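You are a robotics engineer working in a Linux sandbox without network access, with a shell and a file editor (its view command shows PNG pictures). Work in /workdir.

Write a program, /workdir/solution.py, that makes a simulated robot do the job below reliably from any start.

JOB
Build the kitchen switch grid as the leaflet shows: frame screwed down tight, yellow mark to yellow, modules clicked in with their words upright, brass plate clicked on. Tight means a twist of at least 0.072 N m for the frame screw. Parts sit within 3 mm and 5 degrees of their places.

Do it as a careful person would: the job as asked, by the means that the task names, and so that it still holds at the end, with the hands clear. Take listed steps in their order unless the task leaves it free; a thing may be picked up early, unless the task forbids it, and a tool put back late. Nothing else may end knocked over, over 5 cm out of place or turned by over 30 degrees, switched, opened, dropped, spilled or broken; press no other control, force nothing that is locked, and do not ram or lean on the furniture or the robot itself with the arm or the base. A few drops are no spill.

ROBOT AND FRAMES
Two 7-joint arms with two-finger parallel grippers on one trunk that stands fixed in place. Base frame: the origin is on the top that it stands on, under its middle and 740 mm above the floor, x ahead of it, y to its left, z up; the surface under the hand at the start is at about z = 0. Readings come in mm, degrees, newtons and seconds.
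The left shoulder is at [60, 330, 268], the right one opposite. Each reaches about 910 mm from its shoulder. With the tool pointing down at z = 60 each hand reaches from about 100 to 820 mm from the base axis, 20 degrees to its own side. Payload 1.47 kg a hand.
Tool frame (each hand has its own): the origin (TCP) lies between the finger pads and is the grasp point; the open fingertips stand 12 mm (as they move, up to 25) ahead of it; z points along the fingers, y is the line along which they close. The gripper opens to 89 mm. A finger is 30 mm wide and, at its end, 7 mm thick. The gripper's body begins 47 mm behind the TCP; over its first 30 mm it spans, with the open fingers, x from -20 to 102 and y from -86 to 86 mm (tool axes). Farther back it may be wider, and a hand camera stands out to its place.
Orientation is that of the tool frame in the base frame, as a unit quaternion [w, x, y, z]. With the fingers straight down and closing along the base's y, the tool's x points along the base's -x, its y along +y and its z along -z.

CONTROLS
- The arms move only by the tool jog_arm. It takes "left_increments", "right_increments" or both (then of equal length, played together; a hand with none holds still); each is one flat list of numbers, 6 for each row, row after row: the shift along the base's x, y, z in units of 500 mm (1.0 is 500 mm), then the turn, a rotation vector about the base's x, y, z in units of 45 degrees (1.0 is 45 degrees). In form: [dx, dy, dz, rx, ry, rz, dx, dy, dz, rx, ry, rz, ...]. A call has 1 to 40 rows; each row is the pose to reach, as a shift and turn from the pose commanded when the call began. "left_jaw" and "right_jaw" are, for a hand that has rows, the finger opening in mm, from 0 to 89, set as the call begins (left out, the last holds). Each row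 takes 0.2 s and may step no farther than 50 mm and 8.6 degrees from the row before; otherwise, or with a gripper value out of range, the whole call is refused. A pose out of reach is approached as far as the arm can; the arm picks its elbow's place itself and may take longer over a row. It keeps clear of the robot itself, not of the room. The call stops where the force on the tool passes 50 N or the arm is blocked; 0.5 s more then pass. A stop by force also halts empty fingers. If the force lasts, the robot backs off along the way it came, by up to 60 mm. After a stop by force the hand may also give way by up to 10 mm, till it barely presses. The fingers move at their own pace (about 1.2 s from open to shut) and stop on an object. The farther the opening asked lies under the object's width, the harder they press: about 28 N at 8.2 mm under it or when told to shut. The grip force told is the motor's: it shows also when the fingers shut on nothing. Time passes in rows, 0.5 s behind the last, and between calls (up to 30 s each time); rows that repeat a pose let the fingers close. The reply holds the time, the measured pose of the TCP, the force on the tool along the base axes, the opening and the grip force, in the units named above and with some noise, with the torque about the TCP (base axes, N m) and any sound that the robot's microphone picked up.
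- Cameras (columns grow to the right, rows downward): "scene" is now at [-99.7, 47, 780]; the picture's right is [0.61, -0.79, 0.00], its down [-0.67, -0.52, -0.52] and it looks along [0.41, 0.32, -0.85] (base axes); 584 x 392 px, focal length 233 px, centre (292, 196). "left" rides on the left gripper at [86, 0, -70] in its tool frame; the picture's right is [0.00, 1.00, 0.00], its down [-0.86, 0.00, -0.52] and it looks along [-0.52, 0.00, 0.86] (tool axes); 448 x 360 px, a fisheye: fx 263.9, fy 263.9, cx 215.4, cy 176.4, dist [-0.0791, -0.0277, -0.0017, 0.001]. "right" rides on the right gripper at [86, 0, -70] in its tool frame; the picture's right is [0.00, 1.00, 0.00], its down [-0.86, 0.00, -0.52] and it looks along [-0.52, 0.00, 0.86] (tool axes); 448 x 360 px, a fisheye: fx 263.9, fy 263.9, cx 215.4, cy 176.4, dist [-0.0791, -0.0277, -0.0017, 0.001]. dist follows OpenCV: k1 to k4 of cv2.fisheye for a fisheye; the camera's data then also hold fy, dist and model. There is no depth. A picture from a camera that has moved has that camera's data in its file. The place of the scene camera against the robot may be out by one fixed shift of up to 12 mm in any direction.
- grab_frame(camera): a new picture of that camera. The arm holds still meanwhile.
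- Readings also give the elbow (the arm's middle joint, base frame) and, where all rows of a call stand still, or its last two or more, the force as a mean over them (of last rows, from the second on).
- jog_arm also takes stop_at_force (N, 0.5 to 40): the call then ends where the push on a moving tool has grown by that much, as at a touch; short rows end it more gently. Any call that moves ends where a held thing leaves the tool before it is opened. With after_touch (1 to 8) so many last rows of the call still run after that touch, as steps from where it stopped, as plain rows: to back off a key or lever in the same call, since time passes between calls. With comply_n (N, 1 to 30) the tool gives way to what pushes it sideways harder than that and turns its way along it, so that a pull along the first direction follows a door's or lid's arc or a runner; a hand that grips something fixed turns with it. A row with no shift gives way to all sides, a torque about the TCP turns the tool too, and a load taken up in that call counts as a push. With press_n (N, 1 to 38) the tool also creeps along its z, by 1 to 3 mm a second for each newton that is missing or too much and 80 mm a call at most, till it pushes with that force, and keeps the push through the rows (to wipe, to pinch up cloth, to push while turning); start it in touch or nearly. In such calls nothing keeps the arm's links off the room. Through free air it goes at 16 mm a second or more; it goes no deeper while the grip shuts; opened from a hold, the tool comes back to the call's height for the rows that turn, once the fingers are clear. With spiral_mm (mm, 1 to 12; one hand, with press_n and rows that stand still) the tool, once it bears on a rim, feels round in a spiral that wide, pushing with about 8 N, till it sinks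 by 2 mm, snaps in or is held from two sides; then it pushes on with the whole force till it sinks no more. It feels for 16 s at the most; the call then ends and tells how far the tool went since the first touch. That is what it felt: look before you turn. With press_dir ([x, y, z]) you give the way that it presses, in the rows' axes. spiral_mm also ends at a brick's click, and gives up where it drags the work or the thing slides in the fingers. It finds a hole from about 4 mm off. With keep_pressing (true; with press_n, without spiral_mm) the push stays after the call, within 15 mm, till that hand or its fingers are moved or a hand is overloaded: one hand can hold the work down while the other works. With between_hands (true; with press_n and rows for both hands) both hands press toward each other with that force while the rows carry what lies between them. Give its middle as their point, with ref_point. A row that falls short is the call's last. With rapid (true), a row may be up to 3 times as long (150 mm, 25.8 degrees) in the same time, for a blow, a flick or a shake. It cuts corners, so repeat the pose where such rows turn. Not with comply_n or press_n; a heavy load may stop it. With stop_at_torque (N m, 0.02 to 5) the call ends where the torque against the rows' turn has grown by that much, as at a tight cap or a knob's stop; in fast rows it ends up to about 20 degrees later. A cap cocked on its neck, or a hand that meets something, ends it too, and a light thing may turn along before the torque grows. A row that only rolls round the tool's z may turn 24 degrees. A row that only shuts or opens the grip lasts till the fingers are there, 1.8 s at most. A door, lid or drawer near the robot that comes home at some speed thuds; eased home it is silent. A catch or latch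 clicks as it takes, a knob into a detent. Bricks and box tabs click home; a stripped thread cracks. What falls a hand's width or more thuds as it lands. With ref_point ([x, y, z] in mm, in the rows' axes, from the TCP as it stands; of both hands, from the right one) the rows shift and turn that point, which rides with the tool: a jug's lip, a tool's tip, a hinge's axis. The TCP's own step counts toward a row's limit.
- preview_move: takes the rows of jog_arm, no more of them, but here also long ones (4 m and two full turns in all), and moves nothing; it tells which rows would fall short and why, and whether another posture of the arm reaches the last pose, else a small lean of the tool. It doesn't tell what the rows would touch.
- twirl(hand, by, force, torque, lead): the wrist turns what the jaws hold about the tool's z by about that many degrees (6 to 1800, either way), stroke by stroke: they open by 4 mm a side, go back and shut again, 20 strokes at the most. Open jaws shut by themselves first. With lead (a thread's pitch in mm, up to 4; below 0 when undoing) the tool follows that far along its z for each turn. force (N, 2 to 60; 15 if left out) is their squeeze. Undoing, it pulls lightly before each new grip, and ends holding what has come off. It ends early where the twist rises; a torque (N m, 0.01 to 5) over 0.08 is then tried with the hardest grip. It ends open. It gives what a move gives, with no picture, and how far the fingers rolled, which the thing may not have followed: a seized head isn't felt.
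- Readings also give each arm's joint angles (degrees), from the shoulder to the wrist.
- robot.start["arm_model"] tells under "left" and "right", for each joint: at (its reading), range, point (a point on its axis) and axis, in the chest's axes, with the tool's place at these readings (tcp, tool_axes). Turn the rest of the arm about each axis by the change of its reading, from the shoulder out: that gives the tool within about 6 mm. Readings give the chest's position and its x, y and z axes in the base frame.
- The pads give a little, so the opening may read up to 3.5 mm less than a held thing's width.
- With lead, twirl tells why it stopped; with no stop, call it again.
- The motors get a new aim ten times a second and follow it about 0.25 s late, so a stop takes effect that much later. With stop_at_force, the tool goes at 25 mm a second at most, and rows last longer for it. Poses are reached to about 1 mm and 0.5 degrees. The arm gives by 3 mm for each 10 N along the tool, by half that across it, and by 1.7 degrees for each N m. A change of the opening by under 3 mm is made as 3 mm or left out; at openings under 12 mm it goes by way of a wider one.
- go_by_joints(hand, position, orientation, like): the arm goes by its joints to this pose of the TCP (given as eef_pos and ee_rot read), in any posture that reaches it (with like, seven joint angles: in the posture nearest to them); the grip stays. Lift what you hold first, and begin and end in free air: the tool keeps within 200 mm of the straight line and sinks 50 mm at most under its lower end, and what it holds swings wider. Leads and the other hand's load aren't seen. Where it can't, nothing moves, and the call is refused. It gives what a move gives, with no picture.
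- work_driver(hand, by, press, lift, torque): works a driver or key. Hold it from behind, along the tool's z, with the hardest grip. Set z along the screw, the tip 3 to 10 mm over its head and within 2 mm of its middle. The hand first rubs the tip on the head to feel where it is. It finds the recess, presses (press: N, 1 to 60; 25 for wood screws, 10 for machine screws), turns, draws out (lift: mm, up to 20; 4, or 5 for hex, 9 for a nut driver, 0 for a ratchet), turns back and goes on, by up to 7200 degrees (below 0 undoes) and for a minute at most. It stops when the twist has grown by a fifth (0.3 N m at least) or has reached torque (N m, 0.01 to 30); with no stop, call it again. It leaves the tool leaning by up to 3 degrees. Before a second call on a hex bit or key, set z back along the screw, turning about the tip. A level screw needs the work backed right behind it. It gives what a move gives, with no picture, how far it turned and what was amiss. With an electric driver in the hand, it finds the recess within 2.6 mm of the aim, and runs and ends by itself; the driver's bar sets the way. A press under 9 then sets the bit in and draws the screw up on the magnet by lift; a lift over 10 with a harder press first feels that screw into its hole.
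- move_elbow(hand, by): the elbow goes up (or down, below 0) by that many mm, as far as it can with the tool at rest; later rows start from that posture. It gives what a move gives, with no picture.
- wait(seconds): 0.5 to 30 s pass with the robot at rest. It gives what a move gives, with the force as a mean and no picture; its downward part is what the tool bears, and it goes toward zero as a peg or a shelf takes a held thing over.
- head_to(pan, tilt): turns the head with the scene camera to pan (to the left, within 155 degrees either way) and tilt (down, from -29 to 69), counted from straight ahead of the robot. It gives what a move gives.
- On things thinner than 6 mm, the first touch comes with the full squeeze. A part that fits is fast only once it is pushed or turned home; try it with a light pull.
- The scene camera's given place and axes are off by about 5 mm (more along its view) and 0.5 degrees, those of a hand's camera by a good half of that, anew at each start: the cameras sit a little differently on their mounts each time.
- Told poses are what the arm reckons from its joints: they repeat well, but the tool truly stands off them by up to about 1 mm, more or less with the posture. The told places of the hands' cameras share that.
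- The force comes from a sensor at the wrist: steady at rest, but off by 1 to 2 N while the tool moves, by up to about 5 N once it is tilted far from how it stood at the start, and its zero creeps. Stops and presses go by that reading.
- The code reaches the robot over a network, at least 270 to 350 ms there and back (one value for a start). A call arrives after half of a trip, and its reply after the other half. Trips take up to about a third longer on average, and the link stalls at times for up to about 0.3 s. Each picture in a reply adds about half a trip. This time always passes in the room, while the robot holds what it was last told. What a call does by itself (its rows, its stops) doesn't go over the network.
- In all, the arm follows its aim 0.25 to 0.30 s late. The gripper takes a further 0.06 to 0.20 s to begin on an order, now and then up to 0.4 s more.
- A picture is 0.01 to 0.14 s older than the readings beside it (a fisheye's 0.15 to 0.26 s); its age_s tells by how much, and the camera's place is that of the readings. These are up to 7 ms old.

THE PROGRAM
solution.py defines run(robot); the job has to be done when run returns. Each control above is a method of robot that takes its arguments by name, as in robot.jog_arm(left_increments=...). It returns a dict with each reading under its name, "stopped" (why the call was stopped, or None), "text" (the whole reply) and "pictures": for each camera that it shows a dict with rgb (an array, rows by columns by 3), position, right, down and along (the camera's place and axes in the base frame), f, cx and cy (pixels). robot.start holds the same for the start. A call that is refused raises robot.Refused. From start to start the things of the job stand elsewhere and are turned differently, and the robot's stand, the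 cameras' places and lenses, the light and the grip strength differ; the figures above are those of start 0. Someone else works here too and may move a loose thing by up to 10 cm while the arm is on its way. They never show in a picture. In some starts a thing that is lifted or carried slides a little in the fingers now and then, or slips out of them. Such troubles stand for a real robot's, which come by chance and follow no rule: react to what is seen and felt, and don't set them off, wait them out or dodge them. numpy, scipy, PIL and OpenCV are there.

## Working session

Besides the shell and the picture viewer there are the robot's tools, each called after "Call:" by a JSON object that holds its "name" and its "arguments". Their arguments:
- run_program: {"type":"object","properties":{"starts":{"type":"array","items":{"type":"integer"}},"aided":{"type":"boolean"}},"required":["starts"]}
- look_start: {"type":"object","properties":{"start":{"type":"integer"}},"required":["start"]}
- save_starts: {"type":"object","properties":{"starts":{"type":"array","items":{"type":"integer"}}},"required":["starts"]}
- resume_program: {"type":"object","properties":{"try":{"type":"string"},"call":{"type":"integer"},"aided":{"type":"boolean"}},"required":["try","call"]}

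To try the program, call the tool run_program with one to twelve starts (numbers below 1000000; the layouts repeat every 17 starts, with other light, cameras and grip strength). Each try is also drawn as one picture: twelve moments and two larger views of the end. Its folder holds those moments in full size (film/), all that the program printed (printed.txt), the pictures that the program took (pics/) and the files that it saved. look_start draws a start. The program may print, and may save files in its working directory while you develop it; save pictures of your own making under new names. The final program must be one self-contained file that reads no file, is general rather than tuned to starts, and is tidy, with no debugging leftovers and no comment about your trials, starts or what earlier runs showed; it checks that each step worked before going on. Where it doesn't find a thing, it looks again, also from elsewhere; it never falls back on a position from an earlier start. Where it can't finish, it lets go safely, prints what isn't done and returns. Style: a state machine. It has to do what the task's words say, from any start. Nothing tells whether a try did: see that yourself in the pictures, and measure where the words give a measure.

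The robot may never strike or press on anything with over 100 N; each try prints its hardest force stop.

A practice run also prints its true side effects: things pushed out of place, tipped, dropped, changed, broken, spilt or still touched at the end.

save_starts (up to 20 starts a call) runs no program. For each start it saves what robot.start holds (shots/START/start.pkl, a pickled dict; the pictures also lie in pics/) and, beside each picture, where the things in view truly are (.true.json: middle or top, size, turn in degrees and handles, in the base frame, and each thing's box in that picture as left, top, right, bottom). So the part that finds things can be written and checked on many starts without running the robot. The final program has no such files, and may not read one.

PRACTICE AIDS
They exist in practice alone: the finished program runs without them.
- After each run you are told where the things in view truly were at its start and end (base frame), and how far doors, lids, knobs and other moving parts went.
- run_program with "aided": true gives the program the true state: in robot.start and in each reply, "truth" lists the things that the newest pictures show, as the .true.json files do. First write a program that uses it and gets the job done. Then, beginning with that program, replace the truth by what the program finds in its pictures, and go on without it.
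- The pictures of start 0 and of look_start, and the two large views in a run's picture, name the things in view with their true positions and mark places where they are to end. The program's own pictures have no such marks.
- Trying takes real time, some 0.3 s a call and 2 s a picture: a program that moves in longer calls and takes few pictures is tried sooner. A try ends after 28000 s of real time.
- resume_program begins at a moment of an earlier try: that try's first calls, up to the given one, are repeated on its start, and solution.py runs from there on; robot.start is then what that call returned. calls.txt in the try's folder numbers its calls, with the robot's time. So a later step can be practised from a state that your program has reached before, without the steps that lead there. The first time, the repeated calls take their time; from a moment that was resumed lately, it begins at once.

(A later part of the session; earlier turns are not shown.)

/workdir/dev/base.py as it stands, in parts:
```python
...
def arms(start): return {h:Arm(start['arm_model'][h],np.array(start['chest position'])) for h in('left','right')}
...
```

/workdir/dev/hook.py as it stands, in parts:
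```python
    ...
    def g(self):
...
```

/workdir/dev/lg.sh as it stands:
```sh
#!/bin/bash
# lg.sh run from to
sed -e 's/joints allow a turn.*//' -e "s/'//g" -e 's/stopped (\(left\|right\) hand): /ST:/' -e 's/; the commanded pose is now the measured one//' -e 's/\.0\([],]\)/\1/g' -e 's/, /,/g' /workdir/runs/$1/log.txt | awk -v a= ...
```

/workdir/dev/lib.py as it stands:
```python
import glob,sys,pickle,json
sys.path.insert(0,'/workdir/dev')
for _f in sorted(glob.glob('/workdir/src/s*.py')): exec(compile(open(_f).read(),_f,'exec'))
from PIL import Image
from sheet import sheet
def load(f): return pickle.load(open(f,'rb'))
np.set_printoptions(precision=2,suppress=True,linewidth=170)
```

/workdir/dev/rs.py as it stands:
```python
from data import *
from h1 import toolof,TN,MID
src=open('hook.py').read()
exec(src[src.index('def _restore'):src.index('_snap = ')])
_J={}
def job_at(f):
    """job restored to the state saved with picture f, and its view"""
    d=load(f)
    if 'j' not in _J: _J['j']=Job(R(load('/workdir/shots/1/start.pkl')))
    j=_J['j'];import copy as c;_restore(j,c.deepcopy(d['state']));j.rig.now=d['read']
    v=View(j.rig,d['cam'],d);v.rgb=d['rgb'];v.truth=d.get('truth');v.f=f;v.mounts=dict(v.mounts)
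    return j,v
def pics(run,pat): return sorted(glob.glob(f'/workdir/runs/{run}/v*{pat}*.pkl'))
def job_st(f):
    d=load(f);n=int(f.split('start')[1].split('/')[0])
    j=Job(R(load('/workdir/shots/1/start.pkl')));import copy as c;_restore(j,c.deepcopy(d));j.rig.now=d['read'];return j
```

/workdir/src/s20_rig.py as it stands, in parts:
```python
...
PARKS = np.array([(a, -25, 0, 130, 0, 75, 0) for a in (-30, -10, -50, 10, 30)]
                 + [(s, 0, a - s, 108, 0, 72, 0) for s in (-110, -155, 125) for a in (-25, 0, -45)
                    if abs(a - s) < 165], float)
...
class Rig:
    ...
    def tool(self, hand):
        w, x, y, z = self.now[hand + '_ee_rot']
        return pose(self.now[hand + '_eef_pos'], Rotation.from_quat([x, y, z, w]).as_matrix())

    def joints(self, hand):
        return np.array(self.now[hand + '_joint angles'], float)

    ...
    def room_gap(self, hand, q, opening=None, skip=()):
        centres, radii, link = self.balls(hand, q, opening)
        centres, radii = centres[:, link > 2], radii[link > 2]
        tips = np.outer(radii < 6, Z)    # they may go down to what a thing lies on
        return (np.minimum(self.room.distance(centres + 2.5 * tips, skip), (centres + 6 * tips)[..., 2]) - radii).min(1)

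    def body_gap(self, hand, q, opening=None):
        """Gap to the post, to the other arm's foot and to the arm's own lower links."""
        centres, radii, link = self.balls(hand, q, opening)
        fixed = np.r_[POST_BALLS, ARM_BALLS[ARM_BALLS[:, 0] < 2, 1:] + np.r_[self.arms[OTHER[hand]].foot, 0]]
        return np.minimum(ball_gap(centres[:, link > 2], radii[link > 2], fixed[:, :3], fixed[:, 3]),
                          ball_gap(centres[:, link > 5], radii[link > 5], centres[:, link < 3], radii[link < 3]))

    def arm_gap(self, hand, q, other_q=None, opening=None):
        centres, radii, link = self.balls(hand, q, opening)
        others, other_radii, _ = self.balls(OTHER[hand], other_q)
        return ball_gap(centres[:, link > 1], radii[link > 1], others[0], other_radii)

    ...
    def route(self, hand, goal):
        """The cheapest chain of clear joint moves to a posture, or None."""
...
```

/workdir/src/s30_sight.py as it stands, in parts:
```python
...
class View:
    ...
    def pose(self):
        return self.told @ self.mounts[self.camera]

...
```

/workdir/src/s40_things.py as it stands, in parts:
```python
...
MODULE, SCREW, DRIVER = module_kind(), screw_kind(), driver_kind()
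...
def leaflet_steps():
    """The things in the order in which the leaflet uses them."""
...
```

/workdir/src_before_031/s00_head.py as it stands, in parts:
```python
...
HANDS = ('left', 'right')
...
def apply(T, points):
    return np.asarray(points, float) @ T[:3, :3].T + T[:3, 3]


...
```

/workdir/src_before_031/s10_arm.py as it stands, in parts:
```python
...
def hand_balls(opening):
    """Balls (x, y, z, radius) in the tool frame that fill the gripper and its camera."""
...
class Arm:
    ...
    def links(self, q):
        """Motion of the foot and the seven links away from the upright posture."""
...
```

View /workdir/runs/032_start18/film.png

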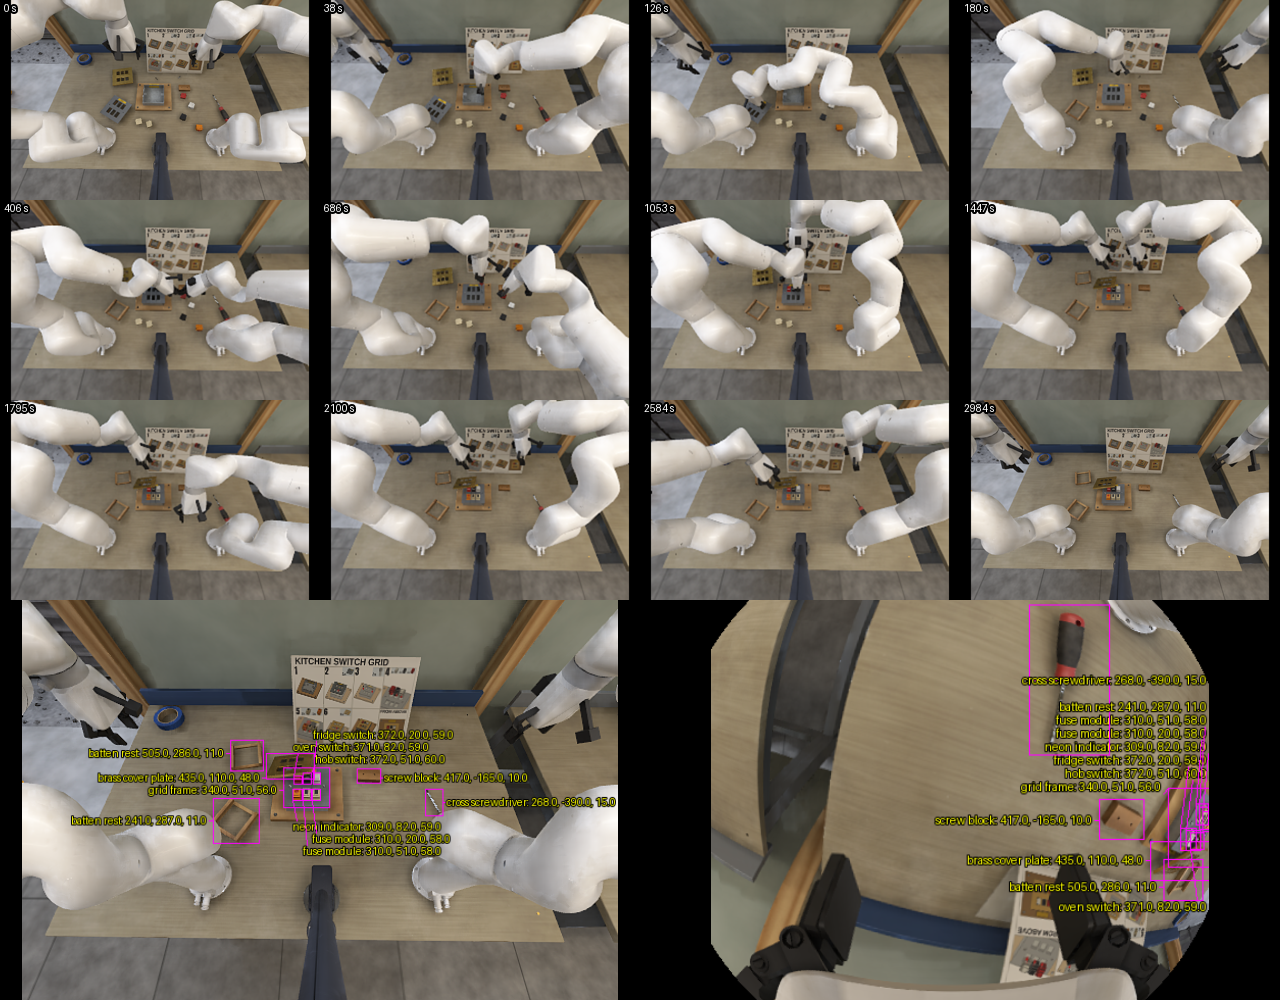

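```bash
cd /workdir && grep -n "==\|!!" runs/032_start18/log.txt | grep -n -A6 -B2 "pick_brass" | head -20; n=$(grep -m1 "== pick_brass" runs/032_start18/log.txt | awk '{print $4}'); dev/lg.sh 032_start18 $n $((n+50)) 260; cat dev/q6.py; cat dev/q7.py
```

```text
47-573:== hand_over_rightfuse call 466 cpu 76
48-585:== fit_rightfuse call 476 cpu 77
49:607:== pick_brassplate call 495 cpu 77
50-620:== fit_brassplate call 505 cpu 78
51-625:!! TROUBLE Trouble the brass plate has slipped out of the fingers
52-626:== recover_brassplate call 509 cpu 78
53-629:== find_brassplate call 511 cpu 78
54-687:!! TROUBLE Trouble the brass plate is nowhere to be seen
55-688:== recover_brassplate call 561 cpu 100
  495 t1343 jog_a l {d: [-0.4,-1.2,0.9,0.1,0.1,0]} [309.1,19.6,164.5] F [-0.2,-0.2,-0.4] Tz -0.02 w 41.9  
== pick_brassplate call 495 cpu 77
  499 t1351 jog_a l {left_jaw: 48,d: [0,0,0,0,0,0]} [535.3,292.1,121.8] F [0.5,-0.5,0] Tz -0.01 w 48.0  
  500 preview every row is in reach
   grip left fit 38 48 lean 0 [504.8,286.5,30.8] True
  501 snap left
   settle 0.82 rest 0 [-0.2,-0.2,0.1] 100
  502 t1354 jog_a l {d: [-0.2,-0.1,-39.6,-0.2,0.1,-0.1]} [534.7,292.1,82.6] F [0.1,0,-0.4] Tz -0.01 w 48.0  
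  503 t1358 jog_a l {stop_at_force: 3,d: [-0,-0,-35,0,0,0]} [534.7,292.1,47.8] F [-0.2,0,-0.3] Tz -0.01 w 48.0  
  504 t1360 jog_a l {left_jaw: 0,d: [0,0,0,0,0,0]} [535,292.1,48.3] F [-0.2,0.2,-0.2] Tz 0.0 w 38.1  
  505 t1362 jog_a l {d: [0,0,70,0,0,0]} [534.7,292.3,118.2] F [-0.1,0.4,-1.2] Tz -0.01 w 38.1  
== fit_brassplate call 505 cpu 78
  507 t1367 go_by l {} [392.7,66.3,144.2] F [-1.7,-1.4,0.4] Tz -0.02 w 0.0 ST:the held thing left the tool 
  509 t1372 jog_a l {d: [-0.1,0.3,-28.9,0.2,0.1,0.1]} [308.2,50.4,116.8] F [-0.2,-0.1,0.3] Tz -0.01 w 0.0  
!! TROUBLE Trouble the brass plate has slipped out of the fingers
== recover_brassplate call 509 cpu 78
  510 t1374 wait r {seconds: 0.5} [364.1,-505.3,295.2] F [0.9,-0.7,-0.4] Tz 0.03 w 88.8  
  511 t1376 jog_a l {left_jaw: 48,d: [0,0,0,0,0,0]} [308.3,50.5,116.9] F [-0.1,0.1,0.2] Tz -0.01 w 48.3  
== find_brassplate call 511 cpu 78
  513 snap left
   settle 0.17 rest 0 [43.3,11.1,26] 4
  515 snap left
   settle 0.2 rest 0 [-40.5,19.8,9] 76
  517 snap left
   settle 0.21 rest 0 [0,-6.1,-0] 81
  519 snap left
  521 snap left
  523 snap left
  525 snap left
  527 snap left
  529 snap right
  531 snap right
  533 snap right
  535 snap right
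  537 snap right
   settle 0.36 rest 0 [5.5,-15.2,4.4] 89
  539 snap left
   settle 0.2 rest 0 [10.5,3.4,4.7] 2
  541 snap left
  543 snap left
  545 snap left
from rs import *
import cv2,sys
# q6 run:call ... raw pictures with the current thing's believed pose
ims=[]
for a in sys.argv[1:]:
    run,n=a.split(':');f=glob.glob(f'/workdir/runs/{run}/v{int(n):04d}*')[0]
    j,v=job_at(f);t=j.thing;im=v.rgb.copy();cv2.putText(im,a[4:],(2,14),0,0.5,(0,255,0),1);ims.append(im)
while len(ims)%4: ims.append(ims[0]*0)
cv2.imwrite('a.png',np.vstack([np.hstack(ims[i:i+4]) for i in range(0,len(ims),4)])[...,::-1])
from rs import *
import cv2,sys
ims=[]
for a in sys.argv[1:]:
    run,n=a.split(':');f=glob.glob(f'/workdir/runs/{run}/v{int(n):04d}*')[0]
    j,v=job_at(f);t=j.thing
    T=j.rig.tool(t.hand)@t.in_hand if t.hand else t.pose
    c=v.project(apply(T,(0,0,t.kind.middle)));sc=5;h=40
    im=cv2.resize(v.rgb,None,fx=sc,fy=sc,interpolation=cv2.INTER_CUBIC)
    for p in v.project(apply(T,t.kind.shape.edges(v,T)[0])): cv2.circle(im,tuple(np.int32((p+.5)*sc)),1,(0,255,0),-1)
    im=cv2.getRectSubPix(im,(2*h*sc,)*2,tuple(map(float,(c+.5)*sc)));cv2.putText(im,a[4:],(2,14),0,0.5,(0,255,0),1);ims.append(im)
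while len(ims)%4: ims.append(ims[0]*0)
cv2.imwrite('a.png',np.vstack([np.hstack(ims[i:i+4]) for i in range(0,len(ims),4)])[...,::-1])
```

```bash
cd /workdir/dev && python3 q6.py 032_start18:513 032_start18:515 032_start18:517 032_start18:539 032_start18:523 032_start18:525 032_start18:527 032_start18:529; sed -n 1,60p h1.py | head -40
```

```text
from lib import *
TN={'left screw':'frame screw','right screw':'frame screw','screwdriver':'screwdriver','oven switch':'oven','hob switch':'hob','fridge switch':'fridge','neon':'neon','middle fuse':'fuse m','right fuse':'fuse m','frame':'grid frame','brass plate':'brass'}
MID={SCREW:-8,DRIVER:102,MODULE:-3.5,FRAME:-6,PLATE:-4.5}
def toolof(read,h):
    w,x,y,z=read[h+'_ee_rot'];return pose(read[h+'_eef_pos'],Rotation.from_quat([x,y,z,w]).as_matrix())
if __name__=='__main__':
  for run in sys.argv[1:]:
    print('##',run)
    for f in sorted(glob.glob(f'/workdir/runs/{run}/v*.pkl')):
        if 'hand_over' not in f and '_fit' not in f: continue
        d=load(f);st=d['state'];t=leaflet_steps()[st['cur']];e=st['things'][st['cur']]
        if not e['hand'] or d['cam']==e['hand']: continue
        tool=toolof(d['read'],e['hand']);N=tool@inverse(e['grip']['tool']);p=apply(N,(0,0,MID[t.kind]))
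        c=[q for q in d['truth'] if TN[t.name] in q['name']]
        if not c: print(f[-32:],'no truth');continue
        q=min(c,key=lambda q:np.linalg.norm(q['centre']-p))
        print(f.split('/')[-1][:-4].ljust(32),e['hand'][0],e['grip']['use'],'true-nominal in tool',tool[:3,:3].T@(q['centre']-p),'tilt',q['tilt'],round(np.degrees(np.arccos(min(1,N[2,2])))),'yaw',q['yaw'],round(heading(N[:3,0])),'w',d['read'][e['hand']+'_grip_width'])
```

View /workdir/dev/a.png

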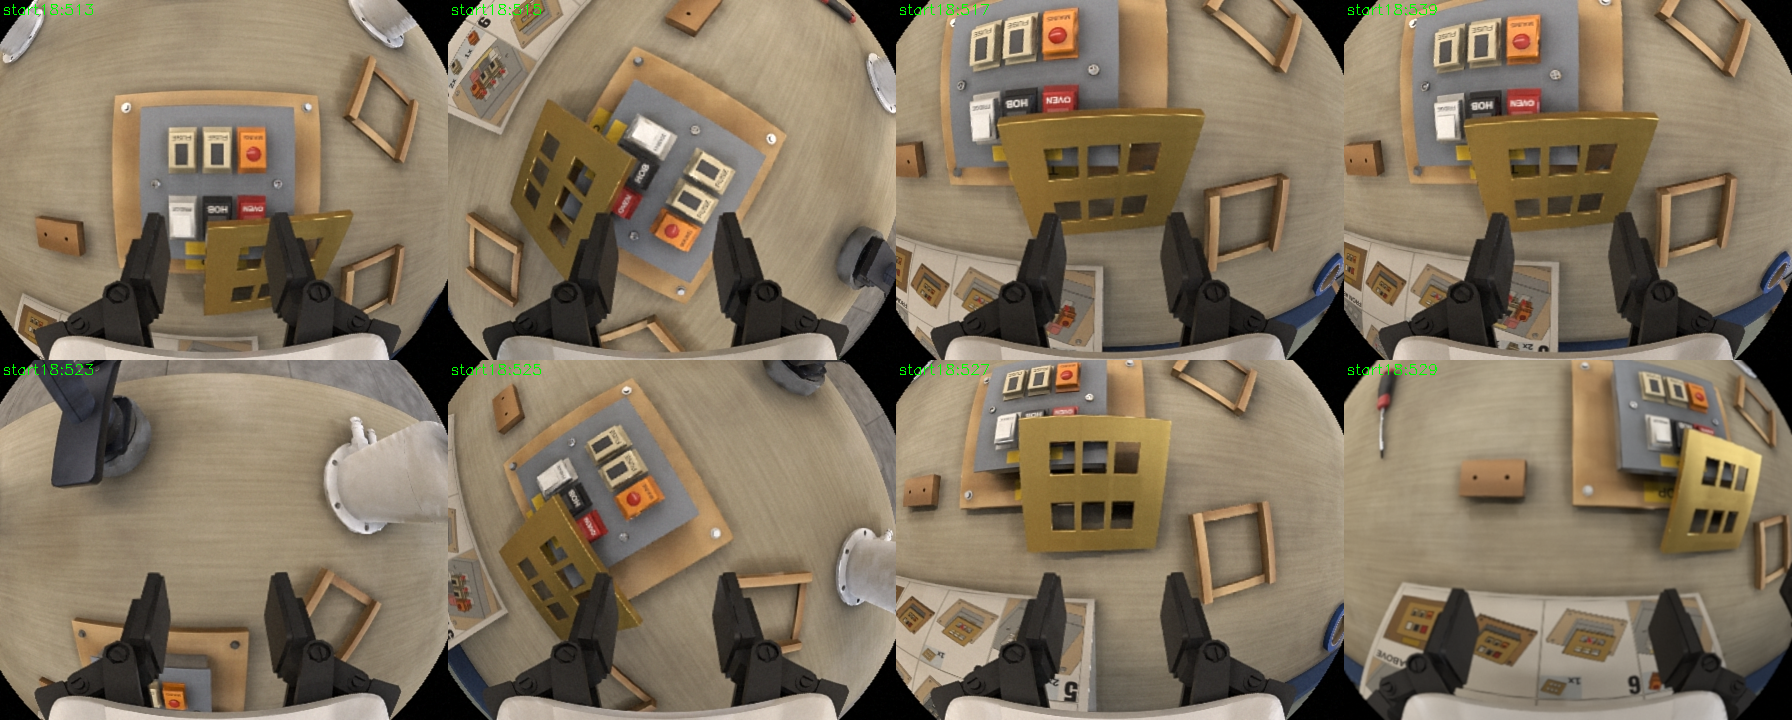

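```bash
cd /workdir/dev && cat > q18.py <<'EOF'
from rs import *
import sys
def show(f):
    j=job_st(f);r=j.rig
    for h in HANDS:
        print(h,r.joints(h),r.tool(h)[:3,3],'room',r.room_gap(h,None),'body',r.body_gap(h,None),'arm',r.arm_gap(h,None))
    for h in HANDS:
        parks=PARKS.copy();parks[:,6]=np.clip(r.joints(h)[6],-130,130)
        print(h,[(int(r.room_gap(h,p[None])[0]),len(r.route(h,p) or [])) for p in parks])
    return j
if __name__=='__main__':
    j=show(glob.glob('/workdir/runs/032_start29/s0157*')[0])
    j=show(glob.glob('/workdir/runs/032_start35/s0221*')[0])
EOF
python3 q18.py
```

```text
left [  -4.9   89.   105.6  107.3  -84.3  104.7 -175.5] [ 338.8 -107.   133.9] room [45.26] body [243.75] arm [218.32]
right [ -99.7    0.1   74.7  108.     0.1   72.  -121.2] [ 493.4 -532.1  282. ] room [214.] body [266.36] arm [218.32]
left [(276, 0), (274, 0), (276, 0), (242, 0), (239, 0), (232, 1), (192, 1), (263, 1), (232, 0), (192, 0), (263, 0), (232, 0), (192, 0)]
right [(249, 1), (235, 1), (276, 1), (235, 1), (208, 2), (214, 1), (112, 1), (263, 1), (214, 1), (112, 1), (263, 1), (214, 1), (112, 1)]
left [ 49.7 -10.   -1.3 120.1   2.3  68.2 -53.6] [340.6   0.8 276.3] room [32.63] body [258.09] arm [57.9]
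right [  68.7  -28.9    0.6  155.   -30.6   44.6 -100.8] [241.8 -23.3 193.1] room [114.88] body [111.52] arm [57.9]
left [(117, 1), (97, 1), (117, 1), (89, 1), (62, 1), (104, 1), (72, 1), (104, 1), (104, 1), (72, 2), (104, 1), (104, 2), (72, 1)]
right [(280, 0), (238, 0), (280, 0), (233, 0), (238, 0), (218, 0), (110, 0), (267, 0), (218, 0), (110, 0), (267, 0), (218, 0), (110, 0)]
```

```bash
cd /workdir/dev && sed -n 140,153p ../runs/032_start29/calls.txt | cut -c1-200; cat > q19.py <<'EOF'
from q18 import *
def why(r,hand,a,b):
    q = np.linspace(a, b, 3 + int(np.abs(b - a).max() / 5))
    tcp = (r.arms[hand].links(q)[:, 7] @ r.arms[hand].tool)[:, :3, 3]
    print('dev',np.linalg.norm(tcp - np.linspace(tcp[0], tcp[-1], len(q)), axis=1).max().round(),'dip',(tcp[:, 2].min()-min(tcp[0, 2], tcp[-1, 2])).round(),[g(hand,q).min().round() for g in (r.room_gap,r.body_gap,r.arm_gap)])
for f,h in (('032_start35/s0221','right'),('032_start29/s0157','left')):
    j=job_st(glob.glob(f'/workdir/runs/{f}*')[0]);r=j.rig
    for p in PARKS[:6]:
        p=p.copy();p[6]=np.clip(r.joints(h)[6],-130,130);why(r,h,r.joints(h),p)
    print(r.arms[h].limits)
EOF
python3 q19.py
```

```text
140 453.2 s jog_arm
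141 454.9 s jog_arm
142 456.4 s jog_arm
143 459.3 s jog_arm
144 460.6 s jog_arm
145 462.6 s jog_arm
146 522.8 s twirl
147 525.4 s jog_arm
148 586.2 s twirl
149 587.4 s jog_arm
150 588.5 s jog_arm
151 589.5 s jog_arm
152 590.9 s wait
153 592.3 s jog_arm
dev 108.0 dip 0.0 [np.float64(115.0), np.float64(112.0), np.float64(-31.0)]
dev 69.0 dip 0.0 [np.float64(115.0), np.float64(112.0), np.float64(-34.0)]
dev 154.0 dip 0.0 [np.float64(114.0), np.float64(112.0), np.float64(-28.0)]
dev 40.0 dip 0.0 [np.float64(115.0), np.float64(112.0), np.float64(-44.0)]
dev 23.0 dip 0.0 [np.float64(115.0), np.float64(112.0), np.float64(-46.0)]
dev 109.0 dip 0.0 [np.float64(114.0), np.float64(112.0), np.float64(-51.0)]
[[-175.  175.]
 [-116.  118.]
 [-175.  175.]
 [  -3.  181.]
 [-175.  175.]
 [ -95.  178.]
 [-175.  175.]]
dev 150.0 dip -77.0 [np.float64(-10.0), np.float64(212.0), np.float64(211.0)]
dev 141.0 dip -77.0 [np.float64(-10.0), np.float64(203.0), np.float64(194.0)]
dev 179.0 dip -77.0 [np.float64(-8.0), np.float64(199.0), np.float64(218.0)]
dev 145.0 dip -77.0 [np.float64(-14.0), np.float64(177.0), np.float64(169.0)]
dev 154.0 dip -77.0 [np.float64(-15.0), np.float64(146.0), np.float64(137.0)]
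dev 91.0 dip 0.0 [np.float64(45.0), np.float64(222.0), np.float64(218.0)]
[[-175.  175.]
 [-116.  118.]
 [-175.  175.]
 [  -3.  181.]
 [-175.  175.]
 [ -95.  178.]
 [-175.  175.]]
```

```bash
cd /workdir && grep -n "==\|!!" runs/032_start26/log.txt | awk '{printf "%s %s; ", $2,$4}' | cut -c1-3000; echo; n=$(grep -m1 "== pick_hob" runs/032_start26/log.txt | awk '{print $4}'); dev/lg.sh 032_start26 $n $((n+32)) 230; cd dev; python3 h1.py 032_start26 | grep -i "hob\|fridge"
```

```text
find_box 0; survey 1; pick_frame 46; fit_frame 57; pick_leftscrew 71; shift_leftscrew 81; pick_leftscrew 90; hand_over_leftscrew 100; fit_leftscrew 110; secure_leftscrew 121; pick_rightscrew 129; TROUBLE the; recover_rightscrew 134; find_rightscrew 135; pick_rightscrew 168; hand_over_rightscrew 180; fit_rightscrew 190; secure_rightscrew 201; pick_screwdriver 209; hand_over_screwdriver 219; fit_screwdriver 230; hand_over_screwdriver 254; put_back_screwdriver 266; pick_ovenswitch 272; TROUBLE no; recover_ovenswitch 291; find_ovenswitch 292; pick_ovenswitch 332; TROUBLE no; recover_ovenswitch 346; find_ovenswitch 347; pick_ovenswitch 355; shift_ovenswitch 369; pick_ovenswitch 375; hand_over_ovenswitch 383; fit_ovenswitch 393; pick_hobswitch 412; hand_over_hobswitch 422; TROUBLE the; recover_hobswitch 431; hand_over_hobswitch 432; TROUBLE the; recover_hobswitch 444; hand_over_hobswitch 445; TROUBLE the; recover_hobswitch 457; shift_hobswitch 458; pick_hobswitch 466; hand_over_hobswitch 475; fit_hobswitch 486; pick_fridgeswitch 505; hand_over_fridgeswitch 514; TROUBLE the; recover_fridgeswitch 523; hand_over_fridgeswitch 524; TROUBLE the; recover_fridgeswitch 536; hand_over_fridgeswitch 537; TROUBLE the; recover_fridgeswitch 549; shift_fridgeswitch 550; pick_fridgeswitch 558; hand_over_fridgeswitch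 566; fit_fridgeswitch 577; pick_neon 596; hand_over_neon 605; fit_neon 616; pick_middlefuse 634; shift_middlefuse 642; pick_middlefuse 648; hand_over_middlefuse 657; fit_middlefuse 669; pick_rightfuse 687; TROUBLE the; recover_rightfuse 692; find_rightfuse 693; pick_rightfuse 697; hand_over_rightfuse 706; fit_rightfuse 716; pick_brassplate 734; fit_brassplate 744; secure_brassplate 758; clear 770; 

  412 t1213 jog_a r {d: [0.5,-0.7,75,0,0,0]} [370.7,78.5,164.8] F [0.1,-0.5,0.1] Tz -0.01 w 42.0  
== pick_hobswitch call 412 cpu 91
  416 t1224 jog_a r {right_jaw: 52,d: [0,0,0,0,0,0]} [149.2,16.4,101.1] F [-0.4,0.1,0.2] Tz 0.0 w 52.1  
  417 preview every row is in reach
   grip right pass 36 52 lean 15 [145,16.4,12.7] True
  418 snap right
   settle 0.58 rest 0 [-1,0.3,-0.2] -3
  419 t1226 jog_a r {d: [-10.9,0.6,-39.4,-0.1,0.2,0.3]} [138.6,16.9,61.2] F [-0.7,-0.3,0.2] Tz -0.01 w 52.1  
  420 t1231 jog_a r {stop_at_force: 3,d: [-9,0.5,-33.8,0,0,0]} [129.4,17.1,27.1] F [-0.6,0,0.2] Tz -0.01 w 52.1  
  421 t1233 jog_a r {right_jaw: 0,d: [0,0,0,0,0,0]} [130.1,17.4,27.8] F [-0.6,0,0.2] Tz -0.01 w 36.0  
  422 t1235 jog_a r {d: [11.6,-0.6,68.5,0,0,0]} [141.4,16.8,97] F [-0.6,0.2,-0.6] Tz -0.01 w 36.0  
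== hand_over_hobswitch call 422 cpu 93
  423 t1238 jog_a l {left_jaw: 46,d: [0,0,0,0,0,0]} [364.3,505.7,295.3] F [0.2,0.1,-0.6] Tz 0.0 w 46.3  
  426 snap right
  427 snap left
   held vs nominal [-0.7,-0.2,-0,-0,0.7,-0.2] change [0.5,-0.2,-0.5,0.2,0.7,0] offs [[0,0,0,0],[-1.2,0.3,0.4,0.02]] like [0.47,0.47]
  428 t1248 jog_a l {d: [-7.3,-3.5,-6.4,0.5,-0.5,-0]} [230.4,36.9,218.9] F [-0.2,-0.1,0.2] Tz -0.01 w 46.3  
  429 t1253 jog_a l {stop_at_force: 4,d: [-27.6,-23.3,-54.1,-0,0,0]} [205.1,13.5,168.3] F [-0.1,0.1,1] Tz -0.02 w 46.3 stopped in row 17 (left hand): the force on the tool changed by as much as was asked (hand on the other arm);  
  430 t1254 jog_a l {d: [0.9,0.7,1.7,0,0,0]} [205.6,15,170.2] F [-0.1,-0.2,0.2] Tz -0.01 w 46.3  
  431 t1256 jog_a l {d: [31.5,27.7,62.6,0,-0.1,0]} [236.9,43.2,232.4] F [0,-0.7,-0.3] Tz -0.06 w 46.3  
!! TROUBLE Trouble the fingers meet something at the hob switch
== recover_hobswitch call 431 cpu 93
  432 t1257 wait r {seconds: 0.5} [174.6,-13.9,134.6] F [2.1,-0.3,-1.4] Tz 0.14 w 36.0  
== hand_over_hobswitch call 432 cpu 93
  433 t1259 jog_a l {left_jaw: 46,d: [0,0,0,0,0,0]} [236.9,43.2,232.4] F [0.1,-0.6,-0.2] Tz -0.06 w 46.3  
   REFUSED go_by_joints go_by_joints was refused: it found no way there; nothing moved
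  439 snap right
  440 snap left
   held vs nominal [-2,-0.1,0.5,0,0.9,-0.2] change [0,0.1,-1.3,-0.1,0.2,0] offs [[-0,0,0,-0.01],[-0.1,-0.4,0,-0]] like [0.42,0.43]
  441 t1279 jog_a l {d: [5.5,-4.6,-8.9,-0.1,0.4,-0.5]} [148.6,34.6,216.7] F [-0.7,-0.5,-0.6] Tz 0.07 w 46.3  
  442 t1284 jog_a l {stop_at_force: 4,d: [27.5,-23.3,-54.1,-0,0,0]} [173.6,13.7,168.5] F [-0.5,-0.8,-0.4] Tz 0.08 w 46.3 stopped in row 17 (left hand): the force on the tool changed by as much as was asked (hand on the other arm);
  443 t1284 jog_a l {d: [-0.8,0.7,1.7,0,0,0]} [172.2,14.4,169.4] F [-0.6,-0.6,-0.2] Tz 0.07 w 46.3  
  444 t1286 jog_a l {d: [-32.1,27,61.7,0.1,0.1,0]} [140.1,41.6,231.8] F [-0.8,-0.5,-0.2] Tz 0.07 w 46.3  
!! TROUBLE Trouble the fingers meet something at the hob switch
== recover_hobswitch call 444 cpu 95
v0427_hand_over_hobswitch        r pass true-nominal in tool [ 0.2  -0.81 -0.38] tilt 34 34 yaw -140.0 -140 w 36.0
v0440_hand_over_hobswitch        r pass true-nominal in tool [-0.36  0.23  0.12] tilt 34 35 yaw -40.0 -40 w 36.0
v0453_hand_over_hobswitch        r pass true-nominal in tool [-0.25  0.26 -0.02] tilt 34 35 yaw -40.0 -40 w 36.0
v0481_hand_over_hobswitch        l pass true-nominal in tool [ 1.2  -0.23  0.82] tilt 41 42 yaw 90.0 90 w 36.0
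v0494_fit_hobswitch              r fit true-nominal in tool [1.01 0.   0.15] tilt 3 0 yaw -90.0 -90 w 31.9
v0519_hand_over_fridgeswitch     l pass true-nominal in tool [ 1.87 -0.55 -0.1 ] tilt 34 34 yaw 140.0 140 w 36.0
v0532_hand_over_fridgeswitch     l pass true-nominal in tool [ 1.34 -0.07 -0.09] tilt 35 35 yaw 40.0 40 w 36.0
v0545_hand_over_fridgeswitch     l pass true-nominal in tool [ 1.55 -0.43  0.42] tilt 35 35 yaw 40.0 40 w 36.0
v0572_hand_over_fridgeswitch     l pass true-nominal in tool [0.66 0.32 0.83] tilt 41 42 yaw 90.0 90 w 36.0
v0585_fit_fridgeswitch           r fit true-nominal in tool [ 0.5  -0.01  0.04] tilt 1 0 yaw -89.0 -90 w 31.9
```

```bash
cd /workdir && n=$(grep -m1 "== pick_oven" runs/032_start26/log.txt | awk '{print $4}'); dev/lg.sh 032_start26 $n $((n+22)) 230;  n=$(grep -m1 "== pick_rightscrew" runs/032_start38/log.txt | awk '{print $4}'); dev/lg.sh 032_start38 $n $((n+16)) 230
```

```text
  272 snap right
   settle 0.65 rest 0 [-1,1,-0] 175
== pick_ovenswitch call 272 cpu 64
   REFUSED go_by_joints go_by_joints was refused: it found no way there; nothing moved
   REFUSED go_by_joints go_by_joints was refused: it found no way there; nothing moved
   REFUSED go_by_joints go_by_joints was refused: it found no way there; nothing moved
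   REFUSED go_by_joints go_by_joints was refused: it found no way there; nothing moved
  279 t920 jog_a l {left_jaw: 52,d: [0,0,0,0,0,0]} [180.7,-253.1,93.9] F [-0.7,-0.7,0.3] Tz 0.05 w 51.6  
  280 preview left hand would fall short: row 3,4 (row 3: the arm would meet the robots body; short by 5.0 mm and 0.0 degrees; no clear posture reaches the last pose from here; it does with the tool turned by [-3
   REFUSED go_by_joints go_by_joints was refused: it found no way there; nothing moved
  284 t934 jog_a l {left_jaw: 52,d: [0,0,0,0,0,0]} [184.7,-274.6,100.6] F [-0.3,-0.4,-0.1] Tz 0.01 w 51.6  
  285 preview left hand would fall short: row 1,2,3 (row 1: the arm would meet the robots body; short by 3.0 mm and 0.0 degrees; no clear posture reaches the last pose from here; it does with the tool turned by 
   REFUSED go_by_joints go_by_joints was refused: it found no way there; nothing moved
   REFUSED go_by_joints go_by_joints was refused: it found no way there; nothing moved
   REFUSED go_by_joints go_by_joints was refused: it found no way there; nothing moved
   REFUSED go_by_joints go_by_joints was refused: it found no way there; nothing moved
   REFUSED go_by_joints go_by_joints was refused: it found no way there; nothing moved
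  290 t952 jog_a l {left_jaw: 44,d: [0,0,0,0,0,0]} [180.4,-253.2,93.7] F [-0.9,-0.8,-0.3] Tz 0.08 w 43.7  
  291 preview left hand would fall short: row 3 (row 3: the arm would meet the robots body; short by 23.0 mm and 0.0 degrees; no clear posture reaches the last pose from here; it does with the tool turned by [-3.0
!! TROUBLE Trouble no hand gets at the oven switch
== recover_ovenswitch call 291 cpu 71
  292 t954 wait r {seconds: 0.5} [364.1,-505,294.5] F [0,0,0.2] Tz 0.0 w 54.7  
== find_ovenswitch call 292 cpu 71
  107 t401 jog_a r {d: [0,0.2,40,0,0,0]} [340.3,6.4,127.1] F [0.1,-0.3,0.3] Tz 0.0 w 14.9  
== pick_rightscrew call 107 cpu 37
!! TROUBLE Trouble no hand gets at the right screw
== recover_rightscrew call 107 cpu 38
  108 t404 wait r {seconds: 0.5} [340.1,6.3,126.9] F [0.3,-0.4,0.1] Tz 0.0 w 14.9  
== find_rightscrew call 108 cpu 38
  110 snap right
  112 snap right
   settle 0.55 rest 0 [0.8,-0.8,0] 165
== pick_rightscrew call 112 cpu 40
  114 t417 jog_a r {right_jaw: 16,d: [0,0,0,0,0,0]} [470.1,-249.9,98.4] F [0.2,-0.3,0.5] Tz 0.01 w 14.9  
  115 preview every row is in reach
   grip right pass 4 16 lean 15 [479.2,-252.6,3.5] True
  116 snap right
   settle 0.78 rest 0 [-1.5,0,0] 165
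  117 t420 jog_a r {d: [7.8,-3.1,-38.2,0.3,0.1,-0.1]} [477.4,-253.7,60.5] F [0.3,-0.2,0.5] Tz 0.01 w 14.9  
  118 t424 jog_a r {stop_at_force: 3,d: [6.7,-1.8,-26.1,0,0,0]} [484.2,-255.5,34.9] F [0,-0.3,0.7] Tz 0.01 w 14.9  
  119 t426 jog_a r {stop_at_force: 2,d: [2.7,-0.7,-10.6,0,0,0]} [485.7,-255.2,28] F [0.1,-0.5,1] Tz 0.02 w 14.9 stopped in row 9 (right hand): the force on the tool changed by as much as was asked; the commanded pose now l 
  120 t428 jog_a r {right_jaw: 0,d: [0,0,0,0,0,0]} [485.7,-255.3,28] F [0.4,-0.5,0.6] Tz 0.01 w 4.1  
  121 t430 jog_a r {d: [-10.2,3.2,66.8,-0.5,-0.2,0]} [475.8,-252.3,95.3] F [0.3,-0.5,0.3] Tz 0.01 w 4.1  
== hand_over_rightscrew call 121 cpu 43
  122 t433 jog_a l {left_jaw: 22,d: [0,0,0,0,0,0]} [275.9,117.9,228.5] F [-0.3,-0.5,0.1] Tz 0.01 w 21.6  
```

```bash
cd /workdir/dev && cat > q20.py <<'EOF'
from rs import *
def gaps(t1,o1,t2,o2):
    a,b=hand_balls(o1),hand_balls(o2);A,B=apply(t1,a[:,:3]),apply(t2,b[:,:3])
    d=np.linalg.norm(A[:,None]-B,axis=2)-a[:,3,None]-b[:,3]
    big=(a[:,3,None]>6)&(b[:,3]>6);i=np.unravel_index(np.where(big,d,999).argmin(),d.shape)
    return round(d.min(),1),round(d[i],1),a[i[0]].round().tolist(),b[i[1]].round().tolist()
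for nm,k in (('module',MODULE),('screw',SCREW),('driver',DRIVER)):
  for ri,rest in enumerate(k.rests):
    seen=set()
    for g in rest.grips:
        if g.use!='pass': continue
        T=rest.pose@g.tool;lean=round(np.degrees(np.arctan2(T[0,2],-T[2,2])));cam=int(np.sign(T[0,0]))
        if (lean,cam) in seen: continue
        seen.add((lean,cam))
        for take in k.holds:
            r=min(gaps(g.tool,g.width,take.tool,o) for o in (take.width,take.opening))
            if r[0]>-1: print(nm,ri,'lean',lean,'cam',cam,'angle',round(np.degrees(np.arccos(g.tool[:3,2]@take.tool[:3,2]))),r)
# what worked
import collections
C=collections.Counter()
for f in glob.glob('/workdir/runs/03[12]*/s*hand_over*.st'):
    d=load(f);e=d['things'][d['cur']];t=leaflet_steps()[d['cur']]
    if e['grip']['use']=='pass': C[(t.kind.spot,round(np.degrees(np.arccos(-e['grip']['tool'][2,2]))),e['grip']['width'],int(np.sign(e['grip']['tool'][2,0])))]+=1
print(sorted(C.items()))
EOF
python3 q20.py; grep -c "other arm)" ../runs/03[12]*/log.txt | grep -v ":0"
```

```text
module 0 lean 0 cam -1 angle 84 (np.float64(6.8), np.float64(46.8), [-6.0, -32.0, -26.0, 12.0], [-6.0, 30.0, -26.0, 12.0])
module 0 lean 0 cam -1 angle 84 (np.float64(6.8), np.float64(46.8), [-6.0, -32.0, -26.0, 12.0], [6.0, -30.0, -26.0, 12.0])
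module 0 lean 0 cam 1 angle 84 (np.float64(6.8), np.float64(32.3), [86.0, 0.0, -70.0, 21.0], [0.0, 0.0, -75.0, 26.0])
module 0 lean 15 cam -1 angle 99 (np.float64(8.5), np.float64(59.7), [-6.0, -32.0, -26.0, 12.0], [-6.0, 30.0, -26.0, 12.0])
module 0 lean 15 cam -1 angle 99 (np.float64(8.5), np.float64(59.7), [-6.0, -32.0, -26.0, 12.0], [6.0, -30.0, -26.0, 12.0])
module 0 lean 15 cam 1 angle 99 (np.float64(8.5), np.float64(59.7), [6.0, 32.0, -26.0, 12.0], [-6.0, 30.0, -26.0, 12.0])
module 0 lean 15 cam 1 angle 99 (np.float64(5.6), np.float64(5.6), [86.0, 0.0, -70.0, 21.0], [86.0, 0.0, -70.0, 21.0])
module 0 lean -15 cam -1 angle 69 (np.float64(6.7), np.float64(40.7), [-6.0, -32.0, -26.0, 12.0], [-6.0, 30.0, -26.0, 12.0])
module 0 lean -15 cam -1 angle 69 (np.float64(6.7), np.float64(23.4), [0.0, 0.0, -135.0, 42.0], [86.0, 0.0, -70.0, 21.0])
module 0 lean -15 cam 1 angle 69 (np.float64(5.6), np.float64(5.6), [86.0, 0.0, -70.0, 21.0], [0.0, 0.0, -75.0, 26.0])
module 0 lean 30 cam -1 angle 114 (np.float64(8.5), np.float64(70.0), [-6.0, -32.0, -26.0, 12.0], [-6.0, 30.0, -26.0, 12.0])
module 0 lean 30 cam -1 angle 114 (np.float64(8.5), np.float64(70.0), [-6.0, -32.0, -26.0, 12.0], [6.0, -30.0, -26.0, 12.0])
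module 0 lean 30 cam 1 angle 114 (np.float64(8.5), np.float64(70.0), [6.0, 32.0, -26.0, 12.0], [-6.0, 30.0, -26.0, 12.0])
module 0 lean 30 cam 1 angle 114 (np.float64(8.5), np.float64(37.9), [86.0, 0.0, -70.0, 21.0], [86.0, 0.0, -70.0, 21.0])
module 0 lean -30 cam -1 angle 54 (np.float64(6.0), np.float64(34.8), [-6.0, -32.0, -26.0, 12.0], [-6.0, 30.0, -26.0, 12.0])
module 0 lean 45 cam -1 angle 129 (np.float64(8.3), np.float64(77.4), [-6.0, -32.0, -26.0, 12.0], [-6.0, 30.0, -26.0, 12.0])
module 0 lean 45 cam -1 angle 129 (np.float64(8.3), np.float64(77.4), [-6.0, -32.0, -26.0, 12.0], [6.0, -30.0, -26.0, 12.0])
module 0 lean 45 cam 1 angle 129 (np.float64(8.3), np.float64(77.4), [6.0, 32.0, -26.0, 12.0], [-6.0, 30.0, -26.0, 12.0])
module 0 lean 45 cam 1 angle 129 (np.float64(8.3), np.float64(68.9), [86.0, 0.0, -70.0, 21.0], [86.0, 0.0, -70.0, 21.0])
module 1 lean 0 cam -1 angle 82 (np.float64(7.2), np.float64(42.1), [-6.0, -24.0, -26.0, 12.0], [6.0, 30.0, -26.0, 12.0])
module 1 lean 0 cam -1 angle 82 (np.float64(7.2), np.float64(42.1), [-6.0, -24.0, -26.0, 12.0], [-6.0, -30.0, -26.0, 12.0])
module 1 lean 15 cam -1 angle 97 (np.float64(13.3), np.float64(54.3), [-6.0, -24.0, -26.0, 12.0], [6.0, 30.0, -26.0, 12.0])
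module 1 lean 15 cam -1 angle 97 (np.float64(13.3), np.float64(54.3), [-6.0, -24.0, -26.0, 12.0], [-6.0, -30.0, -26.0, 12.0])
module 1 lean 15 cam 1 angle 97 (np.float64(13.3), np.float64(22.0), [86.0, 0.0, -70.0, 21.0], [-6.0, 44.0, -36.0, 12.0])
module 1 lean 15 cam 1 angle 97 (np.float64(13.3), np.float64(22.0), [86.0, 0.0, -70.0, 21.0], [6.0, -44.0, -36.0, 12.0])
module 1 lean -15 cam -1 angle 67 (np.float64(6.8), np.float64(29.0), [0.0, 0.0, -75.0, 26.0], [6.0, 51.0, -37.0, 12.0])
module 1 lean -15 cam -1 angle 67 (np.float64(6.8), np.float64(29.0), [0.0, 0.0, -75.0, 26.0], [6.0, -51.0, -37.0, 12.0])
module 1 lean 30 cam -1 angle 112 (np.float64(15.3), np.float64(65.2), [-6.0, -24.0, -26.0, 12.0], [6.0, 30.0, -26.0, 12.0])
module 1 lean 30 cam -1 angle 112 (np.float64(15.3), np.float64(65.2), [-6.0, -24.0, -26.0, 12.0], [-6.0, -30.0, -26.0, 12.0])
module 1 lean 30 cam 1 angle 112 (np.float64(15.3), np.float64(48.7), [86.0, 0.0, -70.0, 21.0], [-6.0, 44.0, -36.0, 12.0])
module 1 lean 30 cam 1 angle 112 (np.float64(15.3), np.float64(48.7), [86.0, 0.0, -70.0, 21.0], [6.0, -44.0, -36.0, 12.0])
module 1 lean -30 cam -1 angle 52 (np.float64(4.2), np.float64(10.3), [0.0, -18.0, -112.0, 38.0], [6.0, 51.0, -37.0, 12.0])
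module 1 lean -30 cam -1 angle 52 (np.float64(4.2), np.float64(10.3), [0.0, -18.0, -112.0, 38.0], [-6.0, -51.0, -37.0, 12.0])
module 1 lean 45 cam -1 angle 127 (np.float64(13.5), np.float64(73.9), [-6.0, -24.0, -26.0, 12.0], [6.0, 30.0, -26.0, 12.0])
module 1 lean 45 cam -1 angle 127 (np.float64(13.5), np.float64(73.9), [-6.0, -24.0, -26.0, 12.0], [-6.0, -30.0, -26.0, 12.0])
module 1 lean 45 cam 1 angle 127 (np.float64(13.5), np.float64(73.4), [86.0, 0.0, -70.0, 21.0], [-6.0, 44.0, -36.0, 12.0])
module 1 lean 45 cam 1 angle 127 (np.float64(13.5), np.float64(73.4), [86.0, 0.0, -70.0, 21.0], [6.0, -44.0, -36.0, 12.0])
module 3 lean 30 cam -1 angle 150 (np.float64(7.0), np.float64(80.0), [6.0, -32.0, -26.0, 12.0], [6.0, 30.0, -26.0, 12.0])
module 3 lean 30 cam -1 angle 150 (np.float64(7.0), np.float64(80.0), [6.0, -32.0, -26.0, 12.0], [-6.0, -30.0, -26.0, 12.0])
module 3 lean 30 cam 1 angle 150 (np.float64(7.0), np.float64(80.0), [-6.0, 32.0, -26.0, 12.0], [6.0, 30.0, -26.0, 12.0])
module 3 lean 30 cam 1 angle 150 (np.float64(7.0), np.float64(80.0), [-6.0, 32.0, -26.0, 12.0], [-6.0, -30.0, -26.0, 12.0])
module 3 lean -30 cam -1 angle 150 (np.float64(7.0), np.float64(80.0), [-6.0, -32.0, -26.0, 12.0], [-6.0, 30.0, -26.0, 12.0])
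module 3 lean -30 cam -1 angle 150 (np.float64(7.0), np.float64(80.0), [-6.0, -32.0, -26.0, 12.0], [6.0, -30.0, -26.0, 12.0])
module 3 lean -30 cam 1 angle 150 (np.float64(7.0), np.float64(80.0), [6.0, 32.0, -26.0, 12.0], [-6.0, 30.0, -26.0, 12.0])
module 3 lean -30 cam 1 angle 150 (np.float64(7.0), np.float64(80.0), [6.0, 32.0, -26.0, 12.0], [6.0, -30.0, -26.0, 12.0])
module 3 lean 45 cam -1 angle 135 (np.float64(6.7), np.float64(74.5), [6.0, -32.0, -26.0, 12.0], [6.0, 30.0, -26.0, 12.0])
module 3 lean 45 cam -1 angle 135 (np.float64(6.7), np.float64(74.5), [6.0, -32.0, -26.0, 12.0], [-6.0, -30.0, -26.0, 12.0])
module 3 lean 45 cam 1 angle 135 (np.float64(6.7), np.float64(74.5), [-6.0, 32.0, -26.0, 12.0], [6.0, 30.0, -26.0, 12.0])
module 3 lean 45 cam 1 angle 135 (np.float64(6.7), np.float64(74.5), [-6.0, 32.0, -26.0, 12.0], [-6.0, -30.0, -26.0, 12.0])
module 3 lean -45 cam -1 angle 135 (np.float64(6.7), np.float64(74.5), [-6.0, -32.0, -26.0, 12.0], [-6.0, 30.0, -26.0, 12.0])
module 3 lean -45 cam -1 angle 135 (np.float64(6.7), np.float64(74.5), [-6.0, -32.0, -26.0, 12.0], [6.0, -30.0, -26.0, 12.0])
module 3 lean -45 cam 1 angle 135 (np.float64(6.7), np.float64(74.5), [6.0, 32.0, -26.0, 12.0], [-6.0, 30.0, -26.0, 12.0])
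module 3 lean -45 cam 1 angle 135 (np.float64(6.7), np.float64(74.5), [6.0, 32.0, -26.0, 12.0], [6.0, -30.0, -26.0, 12.0])
screw 0 lean 0 cam -1 angle 83 (np.float64(3.2), np.float64(47.1), [-6.0, -16.0, -26.0, 12.0], [6.0, -18.0, -26.0, 12.0])
screw 0 lean 0 cam -1 angle 83 (np.float64(3.2), np.float64(47.1), [-6.0, 16.0, -26.0, 12.0], [-6.0, -18.0, -26.0, 12.0])
screw 0 lean 0 cam 1 angle 83 (np.float64(3.2), np.float64(37.0), [86.0, 0.0, -70.0, 21.0], [0.0, 0.0, -75.0, 26.0])
screw 0 lean -15 cam -1 angle 68 (np.float64(1.9), np.float64(19.9), [0.0, -18.0, -112.0, 38.0], [86.0, 0.0, -70.0, 21.0])
screw 0 lean -15 cam -1 angle 68 (np.float64(1.9), np.float64(37.8), [-6.0, 16.0, -26.0, 12.0], [-6.0, -18.0, -26.0, 12.0])
screw 0 lean -15 cam 1 angle 68 (np.float64(1.9), np.float64(9.8), [86.0, 0.0, -70.0, 21.0], [0.0, 0.0, -75.0, 26.0])
driver 0 lean 0 cam -1 angle 86 (np.float64(6.8), np.float64(47.8), [-6.0, -30.0, -26.0, 12.0], [6.0, -31.0, -26.0, 12.0])
driver 0 lean 0 cam -1 angle 86 (np.float64(6.8), np.float64(47.8), [-6.0, 30.0, -26.0, 12.0], [-6.0, -31.0, -26.0, 12.0])
driver 0 lean 0 cam 1 angle 86 (np.float64(6.8), np.float64(35.7), [86.0, 0.0, -70.0, 21.0], [0.0, 0.0, -75.0, 26.0])
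driver 0 lean 15 cam -1 angle 101 (np.float64(8.6), np.float64(60.6), [-6.0, -30.0, -26.0, 12.0], [6.0, -31.0, -26.0, 12.0])
driver 0 lean 15 cam -1 angle 101 (np.float64(8.6), np.float64(60.6), [-6.0, 30.0, -26.0, 12.0], [-6.0, -31.0, -26.0, 12.0])
driver 0 lean 15 cam 1 angle 101 (np.float64(8.6), np.float64(9.9), [86.0, 0.0, -70.0, 21.0], [86.0, 0.0, -70.0, 21.0])
driver 0 lean 15 cam 1 angle 101 (np.float64(8.6), np.float64(60.6), [6.0, 30.0, -26.0, 12.0], [-6.0, 31.0, -26.0, 12.0])
driver 0 lean -15 cam -1 angle 71 (np.float64(7.6), np.float64(28.8), [0.0, 0.0, -135.0, 42.0], [86.0, 0.0, -70.0, 21.0])
driver 0 lean -15 cam -1 angle 71 (np.float64(7.6), np.float64(42.5), [-6.0, 30.0, -26.0, 12.0], [-6.0, -31.0, -26.0, 12.0])
driver 0 lean -15 cam 1 angle 71 (np.float64(7.6), np.float64(9.4), [86.0, 0.0, -70.0, 21.0], [0.0, 0.0, -75.0, 26.0])
driver 0 lean 30 cam -1 angle 116 (np.float64(8.8), np.float64(70.9), [-6.0, -30.0, -26.0, 12.0], [6.0, -31.0, -26.0, 12.0])
driver 0 lean 30 cam -1 angle 116 (np.float64(8.8), np.float64(70.9), [-6.0, 30.0, -26.0, 12.0], [-6.0, -31.0, -26.0, 12.0])
driver 0 lean 30 cam 1 angle 116 (np.float64(8.8), np.float64(42.4), [86.0, 0.0, -70.0, 21.0], [86.0, 0.0, -70.0, 21.0])
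driver 0 lean 30 cam 1 angle 116 (np.float64(8.8), np.float64(70.9), [6.0, 30.0, -26.0, 12.0], [-6.0, 31.0, -26.0, 12.0])
driver 0 lean -30 cam -1 angle 56 (np.float64(7.1), np.float64(37.4), [-6.0, 30.0, -26.0, 12.0], [-6.0, -31.0, -26.0, 12.0])
driver 0 lean 45 cam -1 angle 131 (np.float64(8.6), np.float64(78.2), [-6.0, -30.0, -26.0, 12.0], [6.0, -31.0, -26.0, 12.0])
driver 0 lean 45 cam -1 angle 131 (np.float64(8.6), np.float64(78.2), [-6.0, 30.0, -26.0, 12.0], [-6.0, -31.0, -26.0, 12.0])
driver 0 lean 45 cam 1 angle 131 (np.float64(8.6), np.float64(73.5), [86.0, 0.0, -70.0, 21.0], [86.0, 0.0, -70.0, 21.0])
driver 0 lean 45 cam 1 angle 131 (np.float64(8.6), np.float64(78.2), [6.0, 30.0, -26.0, 12.0], [-6.0, 31.0, -26.0, 12.0])
[((5, 68, 4, -1), 3), ((5, 68, 4, 1), 1), ((5, 83, 4, -1), 39), ((5, 83, 4, 1), 3), ((13, 54, 36, -1), 2), ((13, 69, 36, -1), 2), ((13, 69, 36, 1), 7), ((13, 84, 36, -1), 70), ((13, 84, 36, 1), 20), ((13, 99, 36, -1), 5), ((13, 99, 36, 1), 3), ((13, 114, 36, -1), 7), ((13, 129, 36, 1), 2), ((17, 86, 32, -1), 13), ((17, 101, 32, -1), 1), ((17, 116, 32, -1), 5)]
../runs/032_start26/log.txt:6
```

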